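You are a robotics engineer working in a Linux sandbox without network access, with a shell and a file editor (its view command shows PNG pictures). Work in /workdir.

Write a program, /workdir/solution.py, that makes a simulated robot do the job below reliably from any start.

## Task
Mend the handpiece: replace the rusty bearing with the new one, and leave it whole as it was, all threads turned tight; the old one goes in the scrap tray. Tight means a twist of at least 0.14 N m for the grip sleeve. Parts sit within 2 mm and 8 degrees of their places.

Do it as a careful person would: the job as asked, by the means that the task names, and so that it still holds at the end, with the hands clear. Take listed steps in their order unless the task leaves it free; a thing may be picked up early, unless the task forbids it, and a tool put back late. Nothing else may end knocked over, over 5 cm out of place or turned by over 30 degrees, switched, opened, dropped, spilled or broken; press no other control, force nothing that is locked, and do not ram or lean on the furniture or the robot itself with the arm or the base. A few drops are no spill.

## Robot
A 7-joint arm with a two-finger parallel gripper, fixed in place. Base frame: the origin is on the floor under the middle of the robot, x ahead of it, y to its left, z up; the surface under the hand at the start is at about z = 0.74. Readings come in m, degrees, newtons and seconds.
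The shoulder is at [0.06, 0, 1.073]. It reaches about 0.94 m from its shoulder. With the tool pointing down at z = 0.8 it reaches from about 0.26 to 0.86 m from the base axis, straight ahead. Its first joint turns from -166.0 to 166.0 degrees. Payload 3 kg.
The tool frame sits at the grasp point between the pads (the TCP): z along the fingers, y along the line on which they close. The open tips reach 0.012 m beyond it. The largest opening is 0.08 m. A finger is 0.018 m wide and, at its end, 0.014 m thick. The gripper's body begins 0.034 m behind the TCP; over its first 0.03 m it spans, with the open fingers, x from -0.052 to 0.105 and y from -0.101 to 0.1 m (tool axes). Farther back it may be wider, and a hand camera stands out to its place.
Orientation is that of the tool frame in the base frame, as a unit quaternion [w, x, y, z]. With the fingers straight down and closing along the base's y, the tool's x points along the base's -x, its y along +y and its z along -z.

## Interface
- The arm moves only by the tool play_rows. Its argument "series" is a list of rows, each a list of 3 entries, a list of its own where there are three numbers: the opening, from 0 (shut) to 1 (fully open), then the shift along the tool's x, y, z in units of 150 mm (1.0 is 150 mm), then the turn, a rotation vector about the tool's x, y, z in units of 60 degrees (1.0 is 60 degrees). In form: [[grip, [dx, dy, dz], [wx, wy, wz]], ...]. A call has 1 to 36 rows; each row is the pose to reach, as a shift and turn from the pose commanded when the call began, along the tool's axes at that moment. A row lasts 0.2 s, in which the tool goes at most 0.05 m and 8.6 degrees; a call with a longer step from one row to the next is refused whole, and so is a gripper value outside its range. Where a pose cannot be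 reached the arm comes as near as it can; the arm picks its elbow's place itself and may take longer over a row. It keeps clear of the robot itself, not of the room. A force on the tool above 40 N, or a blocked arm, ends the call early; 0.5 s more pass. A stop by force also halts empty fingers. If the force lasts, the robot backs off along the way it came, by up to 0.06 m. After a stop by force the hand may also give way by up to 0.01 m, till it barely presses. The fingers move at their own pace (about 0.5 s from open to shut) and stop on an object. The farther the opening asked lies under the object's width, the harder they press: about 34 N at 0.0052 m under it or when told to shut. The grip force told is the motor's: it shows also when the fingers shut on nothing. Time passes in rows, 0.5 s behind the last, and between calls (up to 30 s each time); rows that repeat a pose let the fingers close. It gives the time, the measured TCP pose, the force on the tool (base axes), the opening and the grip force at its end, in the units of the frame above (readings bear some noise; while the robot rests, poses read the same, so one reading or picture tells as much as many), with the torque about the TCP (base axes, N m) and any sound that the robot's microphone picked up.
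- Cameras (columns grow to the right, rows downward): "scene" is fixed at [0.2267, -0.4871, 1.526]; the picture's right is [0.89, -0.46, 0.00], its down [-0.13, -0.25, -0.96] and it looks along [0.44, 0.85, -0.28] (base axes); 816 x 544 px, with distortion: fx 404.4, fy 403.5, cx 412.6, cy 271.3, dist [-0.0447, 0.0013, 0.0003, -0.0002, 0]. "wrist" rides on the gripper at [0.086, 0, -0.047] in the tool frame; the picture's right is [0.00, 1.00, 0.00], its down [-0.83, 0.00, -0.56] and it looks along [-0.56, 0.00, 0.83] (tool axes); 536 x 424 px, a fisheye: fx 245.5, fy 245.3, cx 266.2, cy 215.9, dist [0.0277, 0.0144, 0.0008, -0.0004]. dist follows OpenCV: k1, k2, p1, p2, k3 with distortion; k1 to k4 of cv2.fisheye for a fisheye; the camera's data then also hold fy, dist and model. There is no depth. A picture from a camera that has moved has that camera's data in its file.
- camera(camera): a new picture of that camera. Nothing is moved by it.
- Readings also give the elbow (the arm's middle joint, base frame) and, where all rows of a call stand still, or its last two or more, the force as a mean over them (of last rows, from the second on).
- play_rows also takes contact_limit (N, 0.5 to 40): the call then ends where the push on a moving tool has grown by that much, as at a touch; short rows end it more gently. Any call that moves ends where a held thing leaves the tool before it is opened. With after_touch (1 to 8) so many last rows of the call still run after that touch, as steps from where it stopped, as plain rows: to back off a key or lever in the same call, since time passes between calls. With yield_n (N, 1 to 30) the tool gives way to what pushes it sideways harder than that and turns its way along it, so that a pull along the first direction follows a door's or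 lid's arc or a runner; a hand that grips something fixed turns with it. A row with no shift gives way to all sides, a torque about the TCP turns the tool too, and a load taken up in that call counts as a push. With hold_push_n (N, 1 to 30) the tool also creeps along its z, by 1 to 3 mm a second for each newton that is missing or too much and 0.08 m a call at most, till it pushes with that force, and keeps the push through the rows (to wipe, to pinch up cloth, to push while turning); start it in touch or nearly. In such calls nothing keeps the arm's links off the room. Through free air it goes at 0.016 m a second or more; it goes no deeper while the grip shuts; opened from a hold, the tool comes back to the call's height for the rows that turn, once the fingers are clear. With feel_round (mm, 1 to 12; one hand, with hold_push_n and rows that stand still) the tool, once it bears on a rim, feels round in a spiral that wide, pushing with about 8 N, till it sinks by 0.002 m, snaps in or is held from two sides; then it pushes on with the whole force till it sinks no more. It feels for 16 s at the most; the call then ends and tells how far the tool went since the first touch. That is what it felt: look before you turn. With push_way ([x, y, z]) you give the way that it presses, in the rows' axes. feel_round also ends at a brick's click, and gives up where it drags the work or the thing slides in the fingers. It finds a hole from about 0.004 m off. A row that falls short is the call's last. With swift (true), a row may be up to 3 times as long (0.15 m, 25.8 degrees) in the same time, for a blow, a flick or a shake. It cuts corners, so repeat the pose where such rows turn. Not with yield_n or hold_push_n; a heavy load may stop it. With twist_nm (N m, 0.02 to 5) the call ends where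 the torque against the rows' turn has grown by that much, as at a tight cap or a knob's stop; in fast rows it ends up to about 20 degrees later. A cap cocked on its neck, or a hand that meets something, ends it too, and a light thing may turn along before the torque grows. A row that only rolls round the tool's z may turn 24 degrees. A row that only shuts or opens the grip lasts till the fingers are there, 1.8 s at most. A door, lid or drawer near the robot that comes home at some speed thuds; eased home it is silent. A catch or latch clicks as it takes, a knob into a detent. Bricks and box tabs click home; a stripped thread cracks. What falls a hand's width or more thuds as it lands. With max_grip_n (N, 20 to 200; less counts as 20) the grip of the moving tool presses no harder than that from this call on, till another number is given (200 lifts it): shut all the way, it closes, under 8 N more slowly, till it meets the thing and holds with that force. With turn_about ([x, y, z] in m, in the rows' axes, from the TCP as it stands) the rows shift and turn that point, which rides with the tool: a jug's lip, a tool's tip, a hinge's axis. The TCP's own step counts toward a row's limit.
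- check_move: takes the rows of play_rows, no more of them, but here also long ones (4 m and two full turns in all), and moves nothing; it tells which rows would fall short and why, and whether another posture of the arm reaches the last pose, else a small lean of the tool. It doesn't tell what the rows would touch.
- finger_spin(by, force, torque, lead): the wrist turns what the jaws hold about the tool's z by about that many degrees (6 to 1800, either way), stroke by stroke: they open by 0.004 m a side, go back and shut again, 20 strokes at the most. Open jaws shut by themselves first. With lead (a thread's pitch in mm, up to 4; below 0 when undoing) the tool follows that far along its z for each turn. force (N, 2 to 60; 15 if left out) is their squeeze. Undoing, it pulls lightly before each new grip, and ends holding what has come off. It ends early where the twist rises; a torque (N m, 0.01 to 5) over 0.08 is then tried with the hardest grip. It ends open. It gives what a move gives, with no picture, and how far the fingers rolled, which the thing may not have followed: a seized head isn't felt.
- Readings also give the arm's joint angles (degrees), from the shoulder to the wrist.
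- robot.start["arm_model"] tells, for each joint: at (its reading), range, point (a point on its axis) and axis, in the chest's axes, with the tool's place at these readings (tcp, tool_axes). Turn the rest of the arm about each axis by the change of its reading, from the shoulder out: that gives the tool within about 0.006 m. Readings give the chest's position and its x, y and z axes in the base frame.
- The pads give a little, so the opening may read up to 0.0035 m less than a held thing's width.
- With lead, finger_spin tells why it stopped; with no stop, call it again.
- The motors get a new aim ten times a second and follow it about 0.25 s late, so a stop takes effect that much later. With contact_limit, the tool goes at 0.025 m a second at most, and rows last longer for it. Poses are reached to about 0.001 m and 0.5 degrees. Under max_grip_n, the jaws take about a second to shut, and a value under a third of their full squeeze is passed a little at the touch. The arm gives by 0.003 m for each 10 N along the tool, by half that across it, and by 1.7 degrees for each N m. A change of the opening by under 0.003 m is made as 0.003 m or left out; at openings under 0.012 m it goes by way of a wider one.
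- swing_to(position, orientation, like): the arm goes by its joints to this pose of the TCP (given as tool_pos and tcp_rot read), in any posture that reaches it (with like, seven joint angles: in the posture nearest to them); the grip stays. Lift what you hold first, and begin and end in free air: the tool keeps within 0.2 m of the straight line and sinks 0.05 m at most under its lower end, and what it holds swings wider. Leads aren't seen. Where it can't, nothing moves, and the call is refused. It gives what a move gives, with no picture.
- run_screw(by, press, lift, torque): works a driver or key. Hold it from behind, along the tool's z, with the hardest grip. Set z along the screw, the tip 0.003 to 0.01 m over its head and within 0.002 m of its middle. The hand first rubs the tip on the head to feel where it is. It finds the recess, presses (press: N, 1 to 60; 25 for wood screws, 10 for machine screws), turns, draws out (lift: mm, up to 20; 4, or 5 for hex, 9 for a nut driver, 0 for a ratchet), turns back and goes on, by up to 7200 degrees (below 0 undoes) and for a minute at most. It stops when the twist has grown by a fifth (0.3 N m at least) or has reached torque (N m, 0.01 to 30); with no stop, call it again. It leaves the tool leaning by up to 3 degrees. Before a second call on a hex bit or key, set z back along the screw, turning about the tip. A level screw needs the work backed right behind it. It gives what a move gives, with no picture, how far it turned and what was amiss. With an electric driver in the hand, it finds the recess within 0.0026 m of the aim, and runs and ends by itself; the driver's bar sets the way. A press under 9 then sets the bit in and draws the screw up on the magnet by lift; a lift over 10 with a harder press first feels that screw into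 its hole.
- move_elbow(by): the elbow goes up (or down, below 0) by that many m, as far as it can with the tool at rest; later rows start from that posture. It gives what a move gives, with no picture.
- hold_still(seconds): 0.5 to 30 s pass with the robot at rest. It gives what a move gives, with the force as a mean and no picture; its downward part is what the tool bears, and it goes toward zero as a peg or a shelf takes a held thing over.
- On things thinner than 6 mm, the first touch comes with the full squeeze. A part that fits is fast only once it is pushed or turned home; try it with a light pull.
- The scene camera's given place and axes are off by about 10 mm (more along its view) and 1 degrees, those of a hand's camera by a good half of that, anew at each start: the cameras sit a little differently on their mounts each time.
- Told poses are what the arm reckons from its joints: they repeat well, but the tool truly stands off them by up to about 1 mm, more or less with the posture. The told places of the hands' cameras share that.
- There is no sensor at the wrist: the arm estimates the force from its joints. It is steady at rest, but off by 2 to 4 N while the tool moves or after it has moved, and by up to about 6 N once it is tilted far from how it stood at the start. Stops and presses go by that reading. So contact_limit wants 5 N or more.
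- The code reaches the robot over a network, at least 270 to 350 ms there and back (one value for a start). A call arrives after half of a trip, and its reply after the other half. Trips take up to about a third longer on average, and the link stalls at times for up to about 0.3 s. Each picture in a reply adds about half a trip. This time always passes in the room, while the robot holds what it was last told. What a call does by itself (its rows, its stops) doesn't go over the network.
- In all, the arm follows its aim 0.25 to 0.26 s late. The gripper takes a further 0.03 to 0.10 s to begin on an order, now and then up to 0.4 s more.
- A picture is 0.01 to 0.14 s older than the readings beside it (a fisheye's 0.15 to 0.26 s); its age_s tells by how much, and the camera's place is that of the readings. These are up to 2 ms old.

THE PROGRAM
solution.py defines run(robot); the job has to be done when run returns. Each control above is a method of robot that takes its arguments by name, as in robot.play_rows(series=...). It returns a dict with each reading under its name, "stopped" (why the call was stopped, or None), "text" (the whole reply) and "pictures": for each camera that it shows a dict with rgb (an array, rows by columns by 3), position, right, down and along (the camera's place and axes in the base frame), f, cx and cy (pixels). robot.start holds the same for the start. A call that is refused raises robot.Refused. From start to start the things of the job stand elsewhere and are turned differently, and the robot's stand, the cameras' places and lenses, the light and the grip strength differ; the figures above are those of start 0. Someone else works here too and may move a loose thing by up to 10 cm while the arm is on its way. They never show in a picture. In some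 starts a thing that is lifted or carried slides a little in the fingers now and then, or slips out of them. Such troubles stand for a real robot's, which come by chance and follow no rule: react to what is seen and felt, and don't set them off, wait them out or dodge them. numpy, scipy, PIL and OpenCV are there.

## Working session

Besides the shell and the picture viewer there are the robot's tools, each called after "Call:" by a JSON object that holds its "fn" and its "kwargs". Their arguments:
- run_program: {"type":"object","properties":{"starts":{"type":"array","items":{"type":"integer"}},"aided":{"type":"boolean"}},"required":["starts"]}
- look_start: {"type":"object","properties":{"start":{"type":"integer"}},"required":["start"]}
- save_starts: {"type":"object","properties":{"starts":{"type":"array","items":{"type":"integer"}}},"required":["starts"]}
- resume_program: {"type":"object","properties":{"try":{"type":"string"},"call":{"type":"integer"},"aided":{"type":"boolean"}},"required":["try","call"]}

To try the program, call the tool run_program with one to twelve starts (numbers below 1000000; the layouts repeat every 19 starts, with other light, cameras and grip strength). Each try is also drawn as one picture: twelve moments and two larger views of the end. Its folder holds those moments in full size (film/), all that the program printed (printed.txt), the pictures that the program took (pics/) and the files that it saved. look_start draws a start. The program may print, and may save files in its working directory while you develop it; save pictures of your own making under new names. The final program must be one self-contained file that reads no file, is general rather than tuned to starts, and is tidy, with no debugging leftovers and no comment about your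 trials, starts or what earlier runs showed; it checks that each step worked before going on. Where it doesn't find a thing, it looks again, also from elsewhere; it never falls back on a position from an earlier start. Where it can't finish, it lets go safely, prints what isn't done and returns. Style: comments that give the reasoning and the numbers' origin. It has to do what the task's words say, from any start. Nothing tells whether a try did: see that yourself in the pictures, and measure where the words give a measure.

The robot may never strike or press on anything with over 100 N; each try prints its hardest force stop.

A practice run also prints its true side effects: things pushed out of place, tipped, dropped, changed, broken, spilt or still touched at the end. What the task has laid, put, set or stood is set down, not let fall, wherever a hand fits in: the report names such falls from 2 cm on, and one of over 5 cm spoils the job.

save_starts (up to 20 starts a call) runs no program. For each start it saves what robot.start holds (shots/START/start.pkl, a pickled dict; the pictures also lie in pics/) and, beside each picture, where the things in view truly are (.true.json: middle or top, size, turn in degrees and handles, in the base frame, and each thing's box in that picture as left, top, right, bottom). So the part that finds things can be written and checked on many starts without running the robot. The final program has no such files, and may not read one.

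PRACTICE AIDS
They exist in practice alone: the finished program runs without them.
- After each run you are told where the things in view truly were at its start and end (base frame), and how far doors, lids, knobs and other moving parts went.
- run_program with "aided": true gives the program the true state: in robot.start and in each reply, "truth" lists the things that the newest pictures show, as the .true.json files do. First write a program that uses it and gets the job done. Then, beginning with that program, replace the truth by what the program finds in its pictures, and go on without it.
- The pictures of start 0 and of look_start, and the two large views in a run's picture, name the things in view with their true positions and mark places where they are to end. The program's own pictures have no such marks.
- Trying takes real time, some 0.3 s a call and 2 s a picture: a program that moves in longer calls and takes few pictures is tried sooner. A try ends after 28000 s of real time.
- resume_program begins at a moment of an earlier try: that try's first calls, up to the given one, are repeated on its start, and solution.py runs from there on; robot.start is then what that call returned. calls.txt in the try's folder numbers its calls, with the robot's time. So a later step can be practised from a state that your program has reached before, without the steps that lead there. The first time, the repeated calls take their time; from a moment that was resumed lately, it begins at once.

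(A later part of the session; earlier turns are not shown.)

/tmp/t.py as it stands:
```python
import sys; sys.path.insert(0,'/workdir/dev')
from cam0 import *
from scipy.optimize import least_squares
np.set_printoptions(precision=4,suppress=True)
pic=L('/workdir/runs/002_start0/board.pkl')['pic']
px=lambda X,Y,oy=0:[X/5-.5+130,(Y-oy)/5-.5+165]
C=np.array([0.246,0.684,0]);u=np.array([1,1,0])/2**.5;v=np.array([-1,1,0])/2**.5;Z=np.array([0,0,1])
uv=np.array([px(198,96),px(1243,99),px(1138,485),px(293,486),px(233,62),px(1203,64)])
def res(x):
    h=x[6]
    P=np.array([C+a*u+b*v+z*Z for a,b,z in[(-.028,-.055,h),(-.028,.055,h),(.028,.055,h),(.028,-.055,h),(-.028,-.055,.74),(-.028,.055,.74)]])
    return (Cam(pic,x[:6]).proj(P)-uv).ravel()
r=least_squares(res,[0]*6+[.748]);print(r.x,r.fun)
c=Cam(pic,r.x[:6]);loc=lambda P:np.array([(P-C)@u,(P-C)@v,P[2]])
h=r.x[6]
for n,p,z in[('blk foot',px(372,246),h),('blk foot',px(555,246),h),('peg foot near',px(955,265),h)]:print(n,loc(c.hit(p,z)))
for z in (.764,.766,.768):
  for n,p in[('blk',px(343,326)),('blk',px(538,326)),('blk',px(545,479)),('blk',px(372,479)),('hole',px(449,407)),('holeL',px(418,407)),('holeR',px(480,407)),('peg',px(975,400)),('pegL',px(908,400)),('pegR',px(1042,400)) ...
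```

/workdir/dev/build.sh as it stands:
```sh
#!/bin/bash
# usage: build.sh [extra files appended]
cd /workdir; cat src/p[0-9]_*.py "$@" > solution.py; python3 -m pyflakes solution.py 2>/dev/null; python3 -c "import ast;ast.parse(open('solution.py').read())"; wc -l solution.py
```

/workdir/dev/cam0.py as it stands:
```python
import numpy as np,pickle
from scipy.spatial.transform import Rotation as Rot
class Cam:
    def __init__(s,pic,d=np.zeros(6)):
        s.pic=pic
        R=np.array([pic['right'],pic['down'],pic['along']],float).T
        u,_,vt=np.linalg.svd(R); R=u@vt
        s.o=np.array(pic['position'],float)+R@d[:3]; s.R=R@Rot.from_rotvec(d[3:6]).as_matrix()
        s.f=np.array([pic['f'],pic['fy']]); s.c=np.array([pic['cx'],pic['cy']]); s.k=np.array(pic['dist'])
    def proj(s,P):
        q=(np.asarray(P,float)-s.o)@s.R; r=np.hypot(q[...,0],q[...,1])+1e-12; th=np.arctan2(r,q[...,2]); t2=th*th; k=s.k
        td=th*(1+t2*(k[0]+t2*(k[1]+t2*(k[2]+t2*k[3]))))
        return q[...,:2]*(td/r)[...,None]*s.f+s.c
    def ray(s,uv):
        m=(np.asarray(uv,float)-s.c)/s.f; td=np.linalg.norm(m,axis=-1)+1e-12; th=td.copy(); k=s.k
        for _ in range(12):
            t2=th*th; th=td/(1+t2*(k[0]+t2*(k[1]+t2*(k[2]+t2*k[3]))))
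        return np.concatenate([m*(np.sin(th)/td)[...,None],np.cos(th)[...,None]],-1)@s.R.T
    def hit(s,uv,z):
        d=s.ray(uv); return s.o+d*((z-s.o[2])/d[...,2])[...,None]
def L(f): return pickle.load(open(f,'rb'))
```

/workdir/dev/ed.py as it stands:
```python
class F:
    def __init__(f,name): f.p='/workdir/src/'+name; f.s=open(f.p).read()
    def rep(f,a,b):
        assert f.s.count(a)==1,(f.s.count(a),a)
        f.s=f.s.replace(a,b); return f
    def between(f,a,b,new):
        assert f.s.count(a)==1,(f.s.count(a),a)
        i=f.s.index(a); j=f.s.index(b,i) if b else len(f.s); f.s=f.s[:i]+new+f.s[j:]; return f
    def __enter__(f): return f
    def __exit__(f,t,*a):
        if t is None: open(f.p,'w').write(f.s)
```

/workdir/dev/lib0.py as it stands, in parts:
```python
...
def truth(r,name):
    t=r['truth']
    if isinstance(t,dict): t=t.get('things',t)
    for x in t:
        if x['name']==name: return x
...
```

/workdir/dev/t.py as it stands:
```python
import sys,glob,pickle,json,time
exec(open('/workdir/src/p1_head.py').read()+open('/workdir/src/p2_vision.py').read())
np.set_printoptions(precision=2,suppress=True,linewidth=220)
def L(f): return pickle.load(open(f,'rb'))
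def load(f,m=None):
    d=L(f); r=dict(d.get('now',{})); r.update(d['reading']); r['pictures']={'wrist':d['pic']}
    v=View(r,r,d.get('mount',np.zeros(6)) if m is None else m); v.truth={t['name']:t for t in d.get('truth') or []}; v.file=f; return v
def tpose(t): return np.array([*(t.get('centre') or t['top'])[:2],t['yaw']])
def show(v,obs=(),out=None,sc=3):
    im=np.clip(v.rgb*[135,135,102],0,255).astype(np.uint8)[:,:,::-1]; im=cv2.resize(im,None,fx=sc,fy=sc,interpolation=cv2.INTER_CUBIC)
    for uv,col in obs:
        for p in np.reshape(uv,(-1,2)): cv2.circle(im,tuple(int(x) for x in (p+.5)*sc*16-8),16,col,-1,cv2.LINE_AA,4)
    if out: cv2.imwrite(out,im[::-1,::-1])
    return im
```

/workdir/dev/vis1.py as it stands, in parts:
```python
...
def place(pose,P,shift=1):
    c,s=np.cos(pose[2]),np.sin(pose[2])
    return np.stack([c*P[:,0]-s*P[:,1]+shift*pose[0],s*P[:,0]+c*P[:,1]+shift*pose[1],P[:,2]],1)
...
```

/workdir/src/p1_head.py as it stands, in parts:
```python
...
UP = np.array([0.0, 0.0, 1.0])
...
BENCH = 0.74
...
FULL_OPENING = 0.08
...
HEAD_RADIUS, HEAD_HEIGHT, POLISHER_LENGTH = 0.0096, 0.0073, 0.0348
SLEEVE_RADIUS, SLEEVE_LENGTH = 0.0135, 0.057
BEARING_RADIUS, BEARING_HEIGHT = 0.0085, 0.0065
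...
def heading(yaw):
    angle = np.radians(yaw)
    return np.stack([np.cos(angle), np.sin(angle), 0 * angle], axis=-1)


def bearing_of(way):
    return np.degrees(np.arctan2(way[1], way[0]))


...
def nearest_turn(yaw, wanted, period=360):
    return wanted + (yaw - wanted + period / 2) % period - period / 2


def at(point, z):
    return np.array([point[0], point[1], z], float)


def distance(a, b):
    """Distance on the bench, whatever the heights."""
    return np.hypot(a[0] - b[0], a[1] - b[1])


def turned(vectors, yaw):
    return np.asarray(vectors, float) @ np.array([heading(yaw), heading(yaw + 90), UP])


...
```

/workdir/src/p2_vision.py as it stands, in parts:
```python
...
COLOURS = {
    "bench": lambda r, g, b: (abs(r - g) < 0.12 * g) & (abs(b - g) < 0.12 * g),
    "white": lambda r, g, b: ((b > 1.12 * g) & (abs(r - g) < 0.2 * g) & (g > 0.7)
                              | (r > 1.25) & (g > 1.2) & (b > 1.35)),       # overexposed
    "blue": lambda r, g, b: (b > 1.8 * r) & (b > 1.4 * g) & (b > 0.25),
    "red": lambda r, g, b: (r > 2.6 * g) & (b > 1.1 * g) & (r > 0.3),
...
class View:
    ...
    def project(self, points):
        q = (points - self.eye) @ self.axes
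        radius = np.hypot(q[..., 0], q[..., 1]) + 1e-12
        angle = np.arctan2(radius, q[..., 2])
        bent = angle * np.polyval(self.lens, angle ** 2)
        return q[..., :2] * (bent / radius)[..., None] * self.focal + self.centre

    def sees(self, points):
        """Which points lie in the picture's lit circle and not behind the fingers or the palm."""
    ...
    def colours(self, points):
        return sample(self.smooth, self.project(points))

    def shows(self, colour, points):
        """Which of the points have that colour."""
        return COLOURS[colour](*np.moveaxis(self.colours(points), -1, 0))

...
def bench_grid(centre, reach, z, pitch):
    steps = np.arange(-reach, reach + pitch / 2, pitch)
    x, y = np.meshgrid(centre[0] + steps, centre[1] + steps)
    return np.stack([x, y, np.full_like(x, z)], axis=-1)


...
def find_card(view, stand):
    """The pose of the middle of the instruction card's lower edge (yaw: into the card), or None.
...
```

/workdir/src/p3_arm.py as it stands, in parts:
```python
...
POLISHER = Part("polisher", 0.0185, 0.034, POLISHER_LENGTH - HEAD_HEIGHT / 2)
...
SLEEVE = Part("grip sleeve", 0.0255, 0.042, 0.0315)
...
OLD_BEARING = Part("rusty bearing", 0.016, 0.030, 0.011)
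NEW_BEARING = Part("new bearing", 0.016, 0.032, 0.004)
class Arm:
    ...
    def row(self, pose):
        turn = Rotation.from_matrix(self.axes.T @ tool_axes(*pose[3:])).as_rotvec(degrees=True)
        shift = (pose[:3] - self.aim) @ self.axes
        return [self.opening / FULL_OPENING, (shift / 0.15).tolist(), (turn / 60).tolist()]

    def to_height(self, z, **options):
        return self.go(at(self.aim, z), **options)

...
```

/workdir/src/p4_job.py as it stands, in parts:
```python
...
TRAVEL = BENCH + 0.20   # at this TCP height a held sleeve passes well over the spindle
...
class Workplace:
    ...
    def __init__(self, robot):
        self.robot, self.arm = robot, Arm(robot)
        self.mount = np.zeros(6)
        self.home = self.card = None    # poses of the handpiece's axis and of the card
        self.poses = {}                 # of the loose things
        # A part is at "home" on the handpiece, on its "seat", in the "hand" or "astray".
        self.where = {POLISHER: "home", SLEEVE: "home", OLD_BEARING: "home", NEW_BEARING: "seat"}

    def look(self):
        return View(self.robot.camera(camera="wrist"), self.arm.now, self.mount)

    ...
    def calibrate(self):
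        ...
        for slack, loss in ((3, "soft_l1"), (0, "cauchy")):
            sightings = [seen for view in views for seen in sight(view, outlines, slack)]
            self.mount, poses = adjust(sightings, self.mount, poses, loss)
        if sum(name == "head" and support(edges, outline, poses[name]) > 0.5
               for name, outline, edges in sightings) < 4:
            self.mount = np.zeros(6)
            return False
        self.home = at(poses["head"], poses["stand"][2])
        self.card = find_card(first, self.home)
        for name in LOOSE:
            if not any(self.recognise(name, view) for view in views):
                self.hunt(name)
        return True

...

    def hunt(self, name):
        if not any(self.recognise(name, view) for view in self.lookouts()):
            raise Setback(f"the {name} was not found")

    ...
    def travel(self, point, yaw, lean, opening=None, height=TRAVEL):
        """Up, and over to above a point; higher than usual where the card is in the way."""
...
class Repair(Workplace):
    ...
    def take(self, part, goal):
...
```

```bash
cd /workdir && cat runs/020_start*/printed.txt | cut -c1-120; cat > /tmp/d.py <<'E'
exec(open('/workdir/dev/t.py').read())
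rows=[]
for r in (0,7,9,13):
    F=sorted(glob.glob(f'/workdir/runs/020_start{r}/[0-9]*.pkl'))[-8:]; row=[]
    for k,f in enumerate(F):
        v=load(f); nm=['polisher','sleeve','rusty','new'][k//2]; t=[t for n,t in v.truth.items() if nm in n]
        c=np.array(t[0]['centre']) if t else at(v.tcp,BENCH)
        if k%2==0 and t: print(r,t[0])
        p=v.project(c); im=show(v,sc=1); im=cv2.getRectSubPix(im,(90,90),tuple(map(float,p)))[::-1,::-1]
        row.append(cv2.resize(np.ascontiguousarray(im),(180,180),interpolation=cv2.INTER_CUBIC))
    rows.append(np.hstack(row))
cv2.imwrite('/tmp/m.png',np.vstack(rows))
E
python3 /tmp/d.py
```

```text
polisher [-0.019  0.16   0.016] 72
grip sleeve [-0.006  0.074  0.013] 96
rusty bearing [-0.004 -0.07   0.003] 0
new bearing [0.068 0.19  0.003] 180
Traceback (most recent call last):
  File "solution.py", line 1184, in run
    try: _plain_run(r)
         ~~~~~~~~~~^^^
  File "solution.py", line 1193, in _plain_run
    j.take(part,'seat'); arm.to_height(TRAVEL)
    ~~~~~~^^^^^^^^^^^^^
  File "solution.py", line 905, in take
    self.take_off(part, lean)
    ~~~~~~~~~~~~~^^^^^^^^^^^^
  File "solution.py", line 929, in take_off
    arm.go(at(self.home, SPINDLE_TOP + part.hang + 0.008), step=0.004 if part is POLISHER else 0.008)
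    ~~~~~~^^^^^^^^^^^^^^^^^^^^^^^^^^^^^^^^^^^^^^^^^^^^^^^^^^^^^^^^^^^^^^^^^^^^^^^^^^^^^^^^^^^^^^^^^^^
  File "solution.py", line 508, in go
    self.check_load()
    ~~~~~~~~~~~~~~~^^
  File "solution.py", line 489, in check_load
    raise Dropped(f"the {part.name} slipped out of the fingers")
<run_path>.Dropped: the grip sleeve slipped out of the fingers

polisher [0.03  0.169 0.012] 51
grip sleeve [0.001 0.075 0.013] 94
rusty bearing [ 0.106 -0.025  0.012] 90
new bearing [-0.068  0.048  0.003] 180
polisher unseen
grip sleeve unseen
rusty bearing unseen
new bearing unseen
polisher [-0.064  0.204  0.01 ] 90
grip sleeve [-0.126 -0.08   0.013] 96
rusty bearing [ 0.017 -0.107  0.003] 0
new bearing [0.138 0.106 0.008] 90
polisher [-0.001  0.155  0.027] 180
grip sleeve [0.033 0.073 0.013] 96
rusty bearing [ 0.058 -0.125  0.003] 0
new bearing [ 0.    -0.     0.121] 0
0 {'name': 'rubber polisher', 'centre': [0.234, 0.672, 0.756], 'size': [0.019, 0.019, 0.035], 'yaw': -139.0, 'tilt': 72, 'foot_top_z': [0.738, 0.774]}
0 {'name': 'grip sleeve', 'centre': [0.303, 0.62, 0.753], 'size': [0.027, 0.027, 0.057], 'yaw': 55.0, 'tilt': 96, 'foot_top_z': [0.737, 0.77]}
0 {'name': 'rusty bearing', 'centre': [0.406, 0.519, 0.743], 'size': [0.017, 0.017, 0.006], 'yaw': -56.0, 'tilt': 0, 'foot_top_z': [0.74, 0.746]}
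0 {'name': 'new bearing', 'centre': [0.274, 0.754, 0.743], 'size': [0.017, 0.017, 0.006], 'yaw': 60.0, 'tilt': 180, 'foot_top_z': [0.74, 0.746]}
7 {'name': 'rubber polisher', 'centre': [0.543, 0.204, 0.75], 'size': [0.019, 0.019, 0.035], 'yaw': 88.0, 'tilt': 90, 'foot_top_z': [0.736, 0.763]}
7 {'name': 'grip sleeve', 'centre': [0.481, -0.08, 0.753], 'size': [0.027, 0.027, 0.057], 'yaw': -13.0, 'tilt': 96, 'foot_top_z': [0.733, 0.772]}
7 {'name': 'rusty bearing', 'centre': [0.624, -0.107, 0.743], 'size': [0.017, 0.017, 0.006], 'yaw': -90.0, 'tilt': 0, 'foot_top_z': [0.74, 0.746]}
7 {'name': 'new bearing', 'centre': [0.745, 0.106, 0.748], 'size': [0.017, 0.017, 0.006], 'yaw': -85.0, 'tilt': 90, 'foot_top_z': [0.737, 0.759]}
9 {'name': 'rubber polisher', 'centre': [0.354, 0.645, 0.767], 'size': [0.019, 0.019, 0.035], 'yaw': 130.0, 'tilt': 180, 'foot_top_z': [0.75, 0.785]}
9 {'name': 'grip sleeve', 'centre': [0.436, 0.611, 0.753], 'size': [0.027, 0.027, 0.057], 'yaw': -2.0, 'tilt': 96, 'foot_top_z': [0.731, 0.775]}
9 {'name': 'rusty bearing', 'centre': [0.594, 0.488, 0.743], 'size': [0.017, 0.017, 0.006], 'yaw': -46.0, 'tilt': 0, 'foot_top_z': [0.74, 0.746]}
9 {'name': 'new bearing', 'centre': [0.465, 0.536, 0.861], 'size': [0.017, 0.017, 0.006], 'yaw': -39.0, 'tilt': 0, 'foot_top_z': [0.858, 0.864]}
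13 {'name': 'rubber polisher', 'centre': [0.639, 0.17, 0.752], 'size': [0.019, 0.019, 0.035], 'yaw': 41.0, 'tilt': 51, 'foot_top_z': [0.732, 0.772]}
13 {'name': 'grip sleeve', 'centre': [0.61, 0.076, 0.753], 'size': [0.027, 0.027, 0.057], 'yaw': 3.0, 'tilt': 94, 'foot_top_z': [0.732, 0.774]}
13 {'name': 'rusty bearing', 'centre': [0.715, -0.024, 0.752], 'size': [0.017, 0.017, 0.006], 'yaw': -150.0, 'tilt': 90, 'foot_top_z': [0.741, 0.763]}
13 {'name': 'new bearing', 'centre': [0.541, 0.049, 0.743], 'size': [0.017, 0.017, 0.006], 'yaw': 33.0, 'tilt': 180, 'foot_top_z': [0.74, 0.746]}
```

View /tmp/m.png

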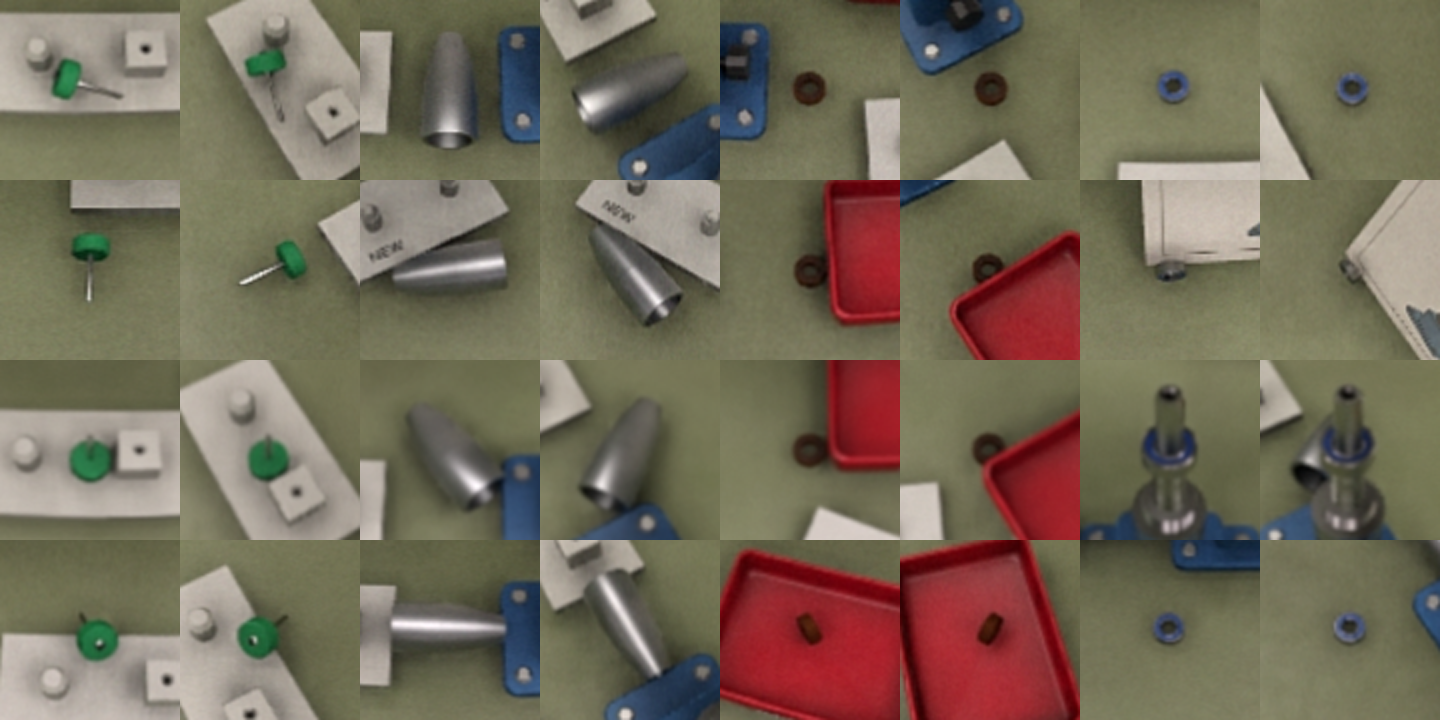

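```bash
cd /workdir && cat > dev/stray.py <<'E'
from scipy.optimize import minimize
COLOURS["steel"] = lambda r, g, b: (b > 1.1 * g) & (r > 0.8 * g) & (r < 1.25 * g) & (g < 1.15)
COLOURS["rust"] = lambda r, g, b: (r > 1.25 * g) & (b < 1.05 * g) & (r > 0.15) & (r < 0.85)
def unit(v):
    return v / (np.linalg.norm(v, axis=-1, keepdims=True) + 1e-12)

def drum(heights, radii):
    """The contour of a turned shape as rows of (height, radius, angle round its axis)."""
    levels = np.linspace(heights[0], heights[-1], int((heights[-1] - heights[0]) / 0.004) + 2)
    rows = [(h, np.interp(h, heights, radii), angle) for h in levels for angle in (90, 270)]
    for h, radius, end in ((heights[0], radii[0], 180), (heights[-1], radii[-1], 0)):
        rows += [(h, radius, end + angle) for angle in np.linspace(-70, 70, int(radius / 0.0015))]
    return np.array(rows)

SH = {'polisher': (np.vstack([drum((0, 0.025), (0.0015, 0.0015))[:-1], drum((0.0275, POLISHER_LENGTH), (HEAD_RADIUS,) * 2)]), 'green', 0.031, POLISHER_LENGTH),
      'sleeve': (drum((0, 0.017, 0.032, 0.042, 0.057), (0.0127, 0.0135, 0.0129, 0.011, 0.0073)), 'steel', 0.026, SLEEVE_LENGTH),
      'rusty': (drum((0, BEARING_HEIGHT), (BEARING_RADIUS,) * 2), 'rust', 0.00325, BEARING_HEIGHT),
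      'new': (drum((0, BEARING_HEIGHT), (BEARING_RADIUS,) * 2), 'steel', 0.00325, BEARING_HEIGHT)}

def likeness(views, shape, poses, gap):
    contour, colour, middle, _ = shape
    centre, axis = poses[..., None, :3], unit(poses[..., None, 3:])
    height, radius, angle = contour.T[:, :, None]
    sin, cos = np.sin(np.radians(angle)), np.cos(np.radians(angle))
    total = count = 0
    for view in views:
        sight = unit(view.eye - centre)
        side = unit(np.cross(sight, axis))
        facing = np.sum(sight * axis, axis=-1, keepdims=True)
        rim = np.cross(side, axis) * np.where(facing < 0, -1, 1)
        points = centre + (height - middle) * axis + radius * (sin * side + cos * rim)
        normal = unit((abs(facing) + 0.1) * sin * side + cos * np.cross(side, sight))
        inner = view.colours(points - np.minimum(gap, radius) * normal)
        outer = view.colours(points + gap * normal)
        painted = [COLOURS[colour](*np.moveaxis(c, -1, 0)) for c in (inner, outer)]
        edge = np.tanh(abs(np.log((inner + 0.05) / (outer + 0.05))).sum(axis=-1) / 0.9)
        seen = view.sees(centre)[..., 0]
        thick = radius[:, 0] > 0.002
        total = total + seen * np.mean(edge * np.where(thick, 0.3 + 0.7 * painted[0] - 0.5 * painted[1], 1), axis=-1)
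        count = count + seen
    return total / np.maximum(count, 2)

def fit_stray(views, shape, centre):
    axes = [np.cos(np.radians(rise)) * heading(yaw) + np.sin(np.radians(rise)) * UP
            for rise in (-90, -50, -6, 15, 45, 90) for yaw in range(0, 360, 360 if abs(rise) == 90 else 15)]
    shifts = np.mgrid[-2:3, -2:3, -1:2].reshape(3, -1).T * [0.003, 0.003, 0.005]
    poses = np.concatenate(np.broadcast_arrays((centre + shifts)[:, None], np.array(axes)), axis=-1).reshape(-1, 6)
    rng = np.random.default_rng(0)
    for spread, gap in ((1, 0.003), (0.7, 0.002), (0.5, 0.002), (0.3, 0.0015), (0.2, 0.0012), (0.1, 0.0012), (0.05, 0.0012)):
        best = poses[np.argsort(-likeness(views, shape, poses, gap))[:20]]
        poses = np.vstack([best, np.repeat(best, 40, 0) + spread * rng.normal(0, [0.003] * 3 + [0.15] * 3, (800, 6))])
    return best[0, :3], unit(best[0, 3:]), likeness(views, shape, best[:1], 0.0015)[0]

def peaks(views, shape, centre):
    grid = bench_grid(centre, 0.36, BENCH + 0.01, 0.002)
    seen = [view.sees(grid) for view in views]
    share = np.float32(sum(s & view.shows(shape[1], grid) for s, view in zip(seen, views)) / np.maximum(sum(seen), 3))
    size = shape[0][:, 1].max() / 0.002
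    score = cv2.GaussianBlur(share, (0, 0), size * 0.6) - cv2.GaussianBlur(share, (0, 0), size * 1.5)
    out = []
    for _ in range(6):
        k = np.unravel_index(score.argmax(), score.shape)
        out.append((grid[k], score[k]))
        score[np.linalg.norm(grid - grid[k], axis=-1) < 0.025] = 0
    return out
E
cat > /tmp/e.py <<'E'
exec(open('/workdir/dev/t.py').read()); exec(open('/workdir/dev/stray.py').read())
rows=[]
for r in (0,7,9,13):
    A=sorted(glob.glob(f'/workdir/runs/020_start{r}/[0-9]*.pkl')); F=A[-8:]; LV=[load(f) for f in A if 'lookouts' in f][-6:]; row=[]; home=L(F[0])['home']
    for k,nm in enumerate(SH):
        V=[load(f) for f in F[2*k:2*k+2]]; t=[t for v in V+LV for n,t in v.truth.items() if nm in n][0]; c=np.array(t['centre']); sh=SH[nm]
        t0=time.time(); P=peaks(LV,sh,home); R=[fit_stray(LV,sh,p) for p,s in P[:4]]
        print(r,nm,[(round(distance(p,c)*1e3),round(float(s),2)) for p,s in P],[(round(distance(x[0],c)*1e3),round(x[2],2)) for x in R],round(time.time()-t0,1))
        p=max(R,key=lambda x:x[2])[0]; cen,ax,sc=fit_stray(V+LV[:1],sh,p)
        print('    err',(cen+(sh[3]/2-sh[2])*ax-c)*1e3,'tilt',round(np.degrees(np.arccos(ax[2]))),t['tilt'],'az',round(bearing_of(ax)),t['yaw'],round(sc,2))
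        for v in V:
            n=np.cross(ax,[.3,.5,.1]); n=unit(n); m=np.cross(ax,n); a=np.radians(np.arange(0,360,30))[:,None]
            pts=np.vstack([cen+(h-sh[2])*ax+rr*(np.cos(a)*n+np.sin(a)*m) for h,rr in {(h,rr) for h,rr,an in sh[0] if an not in(90,270)}])
            im=show(v,[(v.project(pts),(0,255,255))],sc=3); p=v.project(c)*3
            row.append(cv2.resize(np.ascontiguousarray(cv2.getRectSubPix(im,(240,240),tuple(map(float,p)))[::-1,::-1]),(180,180),interpolation=cv2.INTER_AREA))
    rows.append(np.hstack(row))
cv2.imwrite('/tmp/m.png',np.vstack(rows))
E
python3 /tmp/e.py 2>&1 | sed 's/np.float64//g'
```

```text
0 polisher [(21, 0.28), (393, 0.12), (449, 0.09), (424, 0.06), (403, 0.03), (429, 0.03)] [(14, (0.54)), (403, (0.22)), (450, (0.27)), (429, (0.25))] 3.7
    err [1.46 0.06 0.46] tilt 70 72 az 123 -139.0 0.57
0 sleeve [(183, 0.44), (3, 0.43), (135, 0.41), (89, 0.3), (55, 0.26), (244, 0.25)] [(173, (0.38)), (1, (0.35)), (132, (0.16)), (78, (0.29))] 4.5
    err [ 80.51 145.54  17.72] tilt 56 96 az -102 55.0 0.47
0 rusty [(2, 0.4), (57, 0.2), (112, 0.18), (64, 0.12), (110, 0.12), (80, 0.1)] [(1, (0.74)), (63, (0.4)), (124, (0.32)), (62, (0.38))] 2.5
    err [ 0.51  0.72 -0.03] tilt 51 0 az -81 -56.0 0.96
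0 new [(3, 0.56), (128, 0.39), (119, 0.38), (314, 0.37), (376, 0.37), (332, 0.34)] [(1, (0.54)), (128, (0.21)), (117, (0.5)), (318, (0.34))] 2.4
    err [ 1.53 -0.81  3.62] tilt 43 180 az -83 60.0 0.62
7 polisher [(12, 0.39), (413, 0.37), (427, 0.25), (437, 0.19), (537, 0.12), (597, 0.07)] [(12, (0.53)), (422, (0.54)), (427, (0.54)), (424, (0.54))] 3.7
    err [416.25 110.02  -4.69] tilt 75 90 az -117 88.0 0.58
7 sleeve [(319, 0.45), (322, 0.41), (12, 0.35), (295, 0.33), (242, 0.33), (16, 0.3)] [(322, (0.37)), (329, (0.26)), (4, (0.44)), (301, (0.19))] 4.4
    err [0.47 0.6  1.31] tilt 92 96 az 96 -13.0 0.47
7 rusty [(5, 0.45), (36, 0.14), (36, 0.13), (100, 0.11), (54, 0.08), (127, 0.03)] [(2, (0.78)), (31, (0.42)), (39, (0.29)), (113, (0.26))] 2.3
    err [-1.72 -0.37  2.08] tilt 49 0 az 132 -90.0 0.86
7 new [(0, 0.52), (159, 0.46), (73, 0.38), (282, 0.37), (309, 0.35), (274, 0.34)] [(1, (0.56)), (159, (0.46)), (75, (0.48)), (280, (0.36))] 2.4
    err [ 5.13  2.55 -6.46] tilt 142 90 az 58 -85.0 0.48
9 polisher [(3, 0.32), (368, 0.09), (338, 0.09), (365, 0.09), (391, 0.06), (396, 0.05)] [(1, (0.47)), (377, (0.16)), (334, (0.19)), (377, (0.22))] 3.8
    err [  5.21  -8.02 -22.94] tilt 42 180 az 125 130.0 0.54
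9 sleeve [(267, 0.4), (13, 0.36), (15, 0.34), (116, 0.34), (67, 0.3), (114, 0.27)] [(270, (0.32)), (4, (0.23)), (14, (0.26)), (112, (0.19))] 4.4
    err [ 72.62 251.81   7.37] tilt 72 96 az -94 -2.0 0.43
9 rusty [(4, 0.38), (40, 0.2), (95, 0.17), (38, 0.15), (65, 0.09), (144, 0.04)] [(2, (0.59)), (56, (0.27)), (105, (0.28)), (24, (0.36))] 2.6
    err [ 0.42 -1.36  1.76] tilt 161 0 az 21 -46.0 0.76
9 new [(184, 0.43), (97, 0.4), (143, 0.4), (339, 0.38), (188, 0.38), (224, 0.34)] [(185, (0.39)), (97, (0.18)), (143, (0.32)), (328, (0.36))] 2.4
    err [-130.34  130.43 -106.18] tilt 75 0 az 140 -39.0 0.56
13 polisher [(2, 0.42), (336, 0.32), (355, 0.26), (454, 0.21), (509, 0.09), (484, 0.09)] [(8, (0.53)), (339, (0.52)), (357, (0.48)), (455, (0.31))] 3.7
    err [ -3.24 -11.27  -2.33] tilt 42 51 az 120 41.0 0.67
13 sleeve [(257, 0.46), (75, 0.41), (39, 0.36), (111, 0.3), (18, 0.28), (119, 0.25)] [(258, (0.41)), (84, (0.13)), (43, (0.32)), (115, (0.23))] 4.4
    err [250.86  13.15   6.29] tilt 140 94 az -15 3.0 0.48
13 rusty [(2, 0.41), (62, 0.21), (74, 0.16), (63, 0.09), (61, 0.09), (68, 0.06)] [(2, (0.46)), (58, (0.4)), (66, (0.34)), (64, (0.23))] 2.3
    err [ 1.18  0.25 -2.38] tilt 101 90 az 117 -150.0 0.64
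13 new [(1, 0.56), (154, 0.41), (178, 0.4), (324, 0.38), (131, 0.34), (68, 0.31)] [(2, (0.39)), (154, (0.42)), (179, (0.35)), (310, (0.47))] 2.4
    err [308.54  30.84  20.28] tilt 139 180 az -17 33.0 0.51
```

View /tmp/m.png

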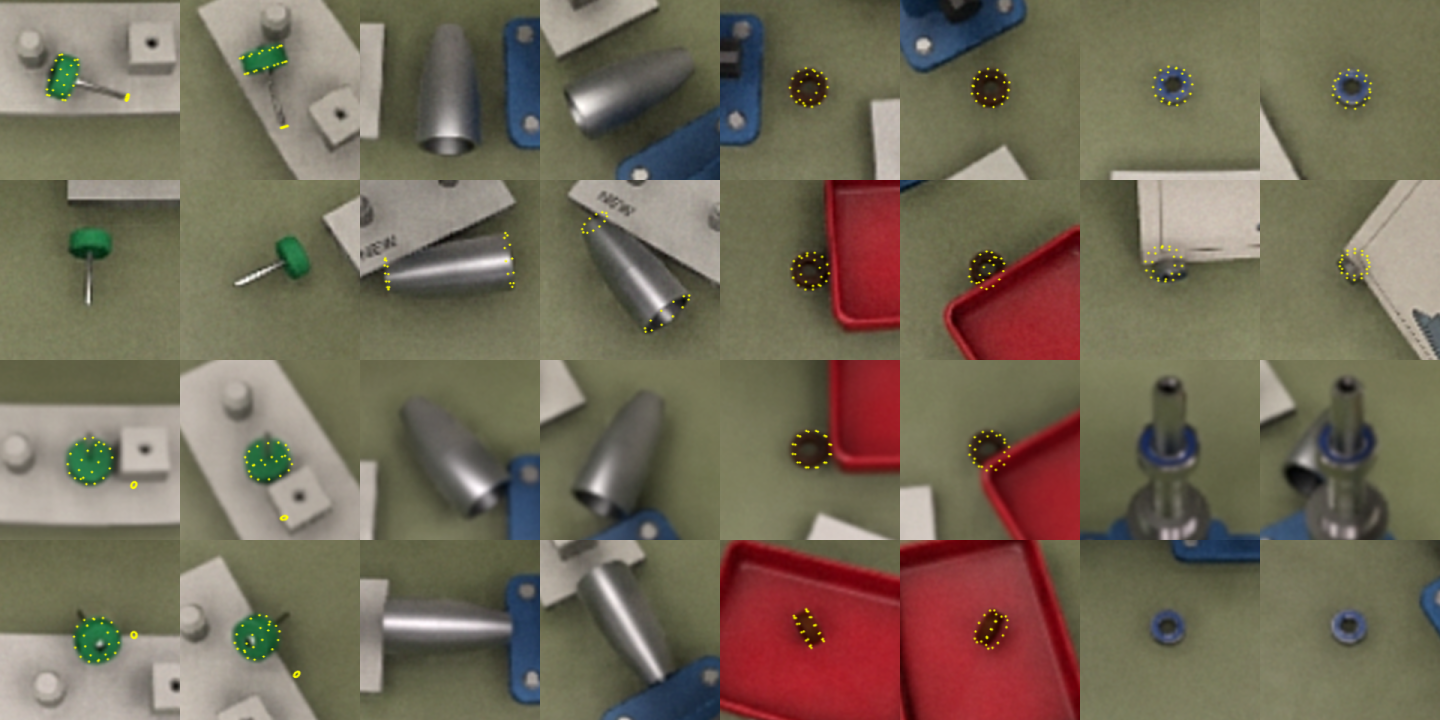

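```bash
cd /workdir && python3 - <<'E'
exec(open('dev/ed.py').read())
with F('p4_job.py') as f:
    f.rep('''        self.card = find_card(first, self.home)
''','''        self.card, self.first_views = find_card(first, self.home), views
''')
    f.rep('''        self.poses = {}                 # of the loose things
''','''        self.poses = {}                 # of the loose things
        self.first_views = []           # of the untouched workplace
''')
    f.rep('''    def hunt(self, name):
''','''    def revisit(self):
        """Each of the first pictures, with a new one from the same place."""
        for old in self.first_views:
            self.travel(old.tcp, nearest_turn(old.yaw, self.home[2]), 0, FULL_OPENING, old.tcp[2])
            yield old, self.look()

    def hunt(self, name):
''')
s=open('dev/x3.py').read()
s=s[:s.index("    T={}")].replace("        j.take(part,'seat'); arm.to_height(TRAVEL)\n","        try: j.take(part,'seat'); arm.to_height(TRAVEL)\n        except Setback as e: print(e); continue\n")
s+='''    T={}
    for v in j.revisit():
        for t in robot.truth or []: T[t['name']]=t
    for part in (POLISHER,SLEEVE,OLD_BEARING,NEW_BEARING):
        for t in [t for n,t in T.items() if part.name in n]: print(part.name,np.round(turned(np.array(t['centre'])-at(j.home,BENCH),-j.home[2]),3),t['tilt'])
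    for lean,yaw in ((55,90),(55,-90),(55,0)):
        j.travel(j.home,j.home[2]+yaw,0,height=BENCH+0.24)
        print(yaw,robot.check_move(series=[arm.row(np.r_[at(j.home,BENCH+0.18),arm.yaw,lean]),arm.row(np.r_[at(j.home,BENCH+0.115),arm.yaw,lean])])['text'][:230])
'''
open('dev/x4.py','w').write(s)
E
dev/build.sh dev/debug.py dev/x4.py
```

```text
1219 solution.py
```

Call:
{"fn": "run_program", "kwargs": {"starts": [237,259,15,110,2,13], "aided": true}}

```text
start 237: the program ran to its end; ended at 216 s after 73 calls; force stops 0; side effects: motor worn was dropped, not set down; picture: runs/027_start237/film.png
truly, at the start (base frame, m): new bearing middle [0.559, 0.43, 0.765], turned -68.0 degrees; grip sleeve middle [0.465, 0.536, 0.853], turned -45.0 degrees; rubber polisher middle [0.465, 0.536, 0.892], turned -45.0 degrees; scrap tray top [0.66, 0.462, 0.744], turned -45.0 degrees; bearing holder middle [0.568, 0.408, 0.753], turned -68.0 degrees
truly, at the end (base frame, m): new bearing middle [0.292, 0.614, 0.743], turned -58.0 degrees; grip sleeve middle [0.253, 0.748, 0.753], turned 45.0 degrees; rubber polisher middle [0.27, 0.676, 0.75], turned -145.0 degrees; rusty bearing middle [0.554, 0.521, 0.748], turned -27.0 degrees; scrap tray top [0.66, 0.462, 0.744], turned -45.0 degrees; parts board middle [0.352, 0.649, 0.754], turned -45.0 degrees; bearing holder middle [0.568, 0.408, 0.753], turned -68.0 degrees; scrap tray middle [0.66, 0.462, 0.751], turned -45.0 degrees; leaflet middle [0.647, 0.777, 0.873], turned -60.0 degrees
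polisher [-0.039  0.237  0.01 ] 90
grip sleeve [-0.     0.3    0.013] 96
rusty bearing [ 0.053 -0.073  0.008] 90
new bearing [-0.067  0.177  0.003] 0
90 every row is in reach
-90 every row is in reach
0 every row is in reach

start 259: the program ran to its end; ended at 220 s after 73 calls; force stops 0; side effects: motor worn was dropped, not set down; picture: runs/027_start259/film.png
truly, at the start (base frame, m): new bearing middle [0.499, 0.486, 0.765], turned -67.0 degrees; grip sleeve middle [0.43, 0.571, 0.853], turned -45.0 degrees; rubber polisher middle [0.43, 0.571, 0.892], turned -45.0 degrees; scrap tray top [0.65, 0.488, 0.744], turned -53.0 degrees
truly, at the end (base frame, m): new bearing middle [0.349, 0.608, 0.748], turned 82.0 degrees; grip sleeve middle [0.37, 0.598, 0.753], turned 149.0 degrees; rubber polisher middle [0.237, 0.572, 0.75], turned -121.0 degrees; rusty bearing middle [0.553, 0.531, 0.743], turned -47.0 degrees; scrap tray top [0.65, 0.488, 0.744], turned -53.0 degrees; bearing holder middle [0.509, 0.464, 0.753], turned -67.0 degrees; parts board middle [0.317, 0.684, 0.754], turned -45.0 degrees; leaflet middle [0.612, 0.788, 0.873], turned -43.0 degrees; scrap tray middle [0.65, 0.488, 0.751], turned -53.0 degrees
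polisher [-0.136  0.136  0.01 ] 90
grip sleeve [-0.024  0.061  0.013] 96
rusty bearing [ 0.059 -0.116  0.003] 0
new bearing [-0.032  0.083  0.008] 90
90 every row is in reach
-90 every row is in reach
0 every row is in reach

start 15: the program ran to its end; ended at 224 s after 73 calls; force stops 0; side effects: motor worn was dropped, not set down; picture: runs/027_start15/film.png
truly, at the start (base frame, m): new bearing middle [0.452, 0.451, 0.765], turned -30.0 degrees; grip sleeve middle [0.465, 0.536, 0.853], turned -45.0 degrees; rubber polisher middle [0.465, 0.536, 0.892], turned -45.0 degrees; scrap tray top [0.589, 0.556, 0.744], turned -57.0 degrees
truly, at the end (base frame, m): 
90 every row is in reach
-90 every row is in reach
0 every row is in reach

start 110: the program ran to its end; ended at 244 s after 78 calls; force stops 0; side effects: motor worn was dropped, not set down; picture: runs/027_start110/film.png
truly, at the start (base frame, m): grip sleeve middle [0.465, 0.536, 0.853], turned -45.0 degrees; rubber polisher middle [0.465, 0.536, 0.892], turned -45.0 degrees; scrap tray top [0.589, 0.556, 0.744], turned -57.0 degrees
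truly, at the end (base frame, m): new bearing middle [0.378, 0.779, 0.748], turned -156.0 degrees; grip sleeve middle [0.402, 0.581, 0.754], turned -137.0 degrees; rubber polisher middle [0.338, 0.635, 0.76], turned -121.0 degrees; rusty bearing middle [0.564, 0.581, 0.747], turned 21.0 degrees; scrap tray top [0.589, 0.556, 0.744], turned -57.0 degrees; bearing holder middle [0.473, 0.44, 0.753], turned -30.0 degrees; scrap tray middle [0.589, 0.556, 0.751], turned -57.0 degrees; parts board middle [0.352, 0.649, 0.754], turned -45.0 degrees; leaflet middle [0.749, 0.723, 0.873], turned -39.0 degrees
polisher [-0.019  0.16   0.02 ] 90
grip sleeve [-0.012  0.077  0.014] 88
rusty bearing [ 0.102 -0.038  0.007] 0
new bearing [0.111 0.234 0.008] 90
90 every row is in reach
-90 every row is in reach
0 every row is in reach

start 2: the program ran to its end; ended at 222 s after 73 calls; force stops 0; side effects: motor worn was dropped, not set down; picture: runs/027_start2/film.png
truly, at the start (base frame, m): new bearing middle [0.76, -0.107, 0.765], turned -85.0 degrees; grip sleeve middle [0.808, 0.05, 0.853], turned -90.0 degrees; rubber polisher middle [0.808, 0.05, 0.892], turned -90.0 degrees; scrap tray top [0.91, -0.041, 0.744], turned -94.0 degrees
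truly, at the end (base frame, m): new bearing middle [0.871, 0.122, 0.743], turned -118.0 degrees; grip sleeve middle [0.796, 0.14, 0.758], turned 3.0 degrees; rubber polisher middle [0.745, 0.261, 0.75], turned -166.0 degrees; rusty bearing middle [0.713, -0.06, 0.748], turned 53.0 degrees; scrap tray top [0.91, -0.041, 0.744], turned -94.0 degrees; scrap tray middle [0.91, -0.041, 0.751], turned -94.0 degrees; parts board middle [0.808, 0.21, 0.754], turned -90.0 degrees; bearing holder middle [0.762, -0.131, 0.753], turned -85.0 degrees; leaflet middle [1.114, -0.007, 0.873], turned -83.0 degrees
polisher [-0.064  0.21   0.01 ] 90
grip sleeve [-0.013  0.09   0.018] 112
rusty bearing [-0.095 -0.111  0.008] 90
new bearing [0.062 0.072 0.003] 180
90 every row is in reach
-90 every row is in reach
0 every row is in reach

start 13: the program ran to its end; ended at 230 s after 72 calls; force stops 0; side effects: motor worn was dropped, not set down; picture: runs/027_start13/film.png
truly, at the start (base frame, m): new bearing middle [0.562, -0.079, 0.765], turned -74.0 degrees; grip sleeve middle [0.608, 0.0, 0.853], turned -90.0 degrees; rubber polisher middle [0.608, 0.0, 0.892], turned -90.0 degrees; scrap tray top [0.705, -0.028, 0.744], turned -105.0 degrees
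truly, at the end (base frame, m): new bearing middle [0.608, 0.0, 0.861], turned 45.0 degrees; grip sleeve middle [0.635, 0.074, 0.755], turned 174.0 degrees; rubber polisher middle [0.593, 0.158, 0.76], turned -142.0 degrees; rusty bearing middle [0.736, -0.015, 0.747], turned -23.0 degrees; scrap tray top [0.705, -0.028, 0.744], turned -105.0 degrees; scrap tray middle [0.705, -0.028, 0.751], turned -105.0 degrees; bearing holder middle [0.569, -0.102, 0.753], turned -74.0 degrees; parts board middle [0.608, 0.16, 0.754], turned -90.0 degrees; leaflet middle [0.926, -0.051, 0.873], turned -94.0 degrees
polisher [-0.015  0.158  0.02 ] 90
grip sleeve [0.027 0.073 0.015] 87
rusty bearing [ 0.127 -0.016  0.007] 0
new bearing [-0.001 -0.     0.121] 0
90 every row is in reach
-90 every row is in reach
0 every row is in reach
```

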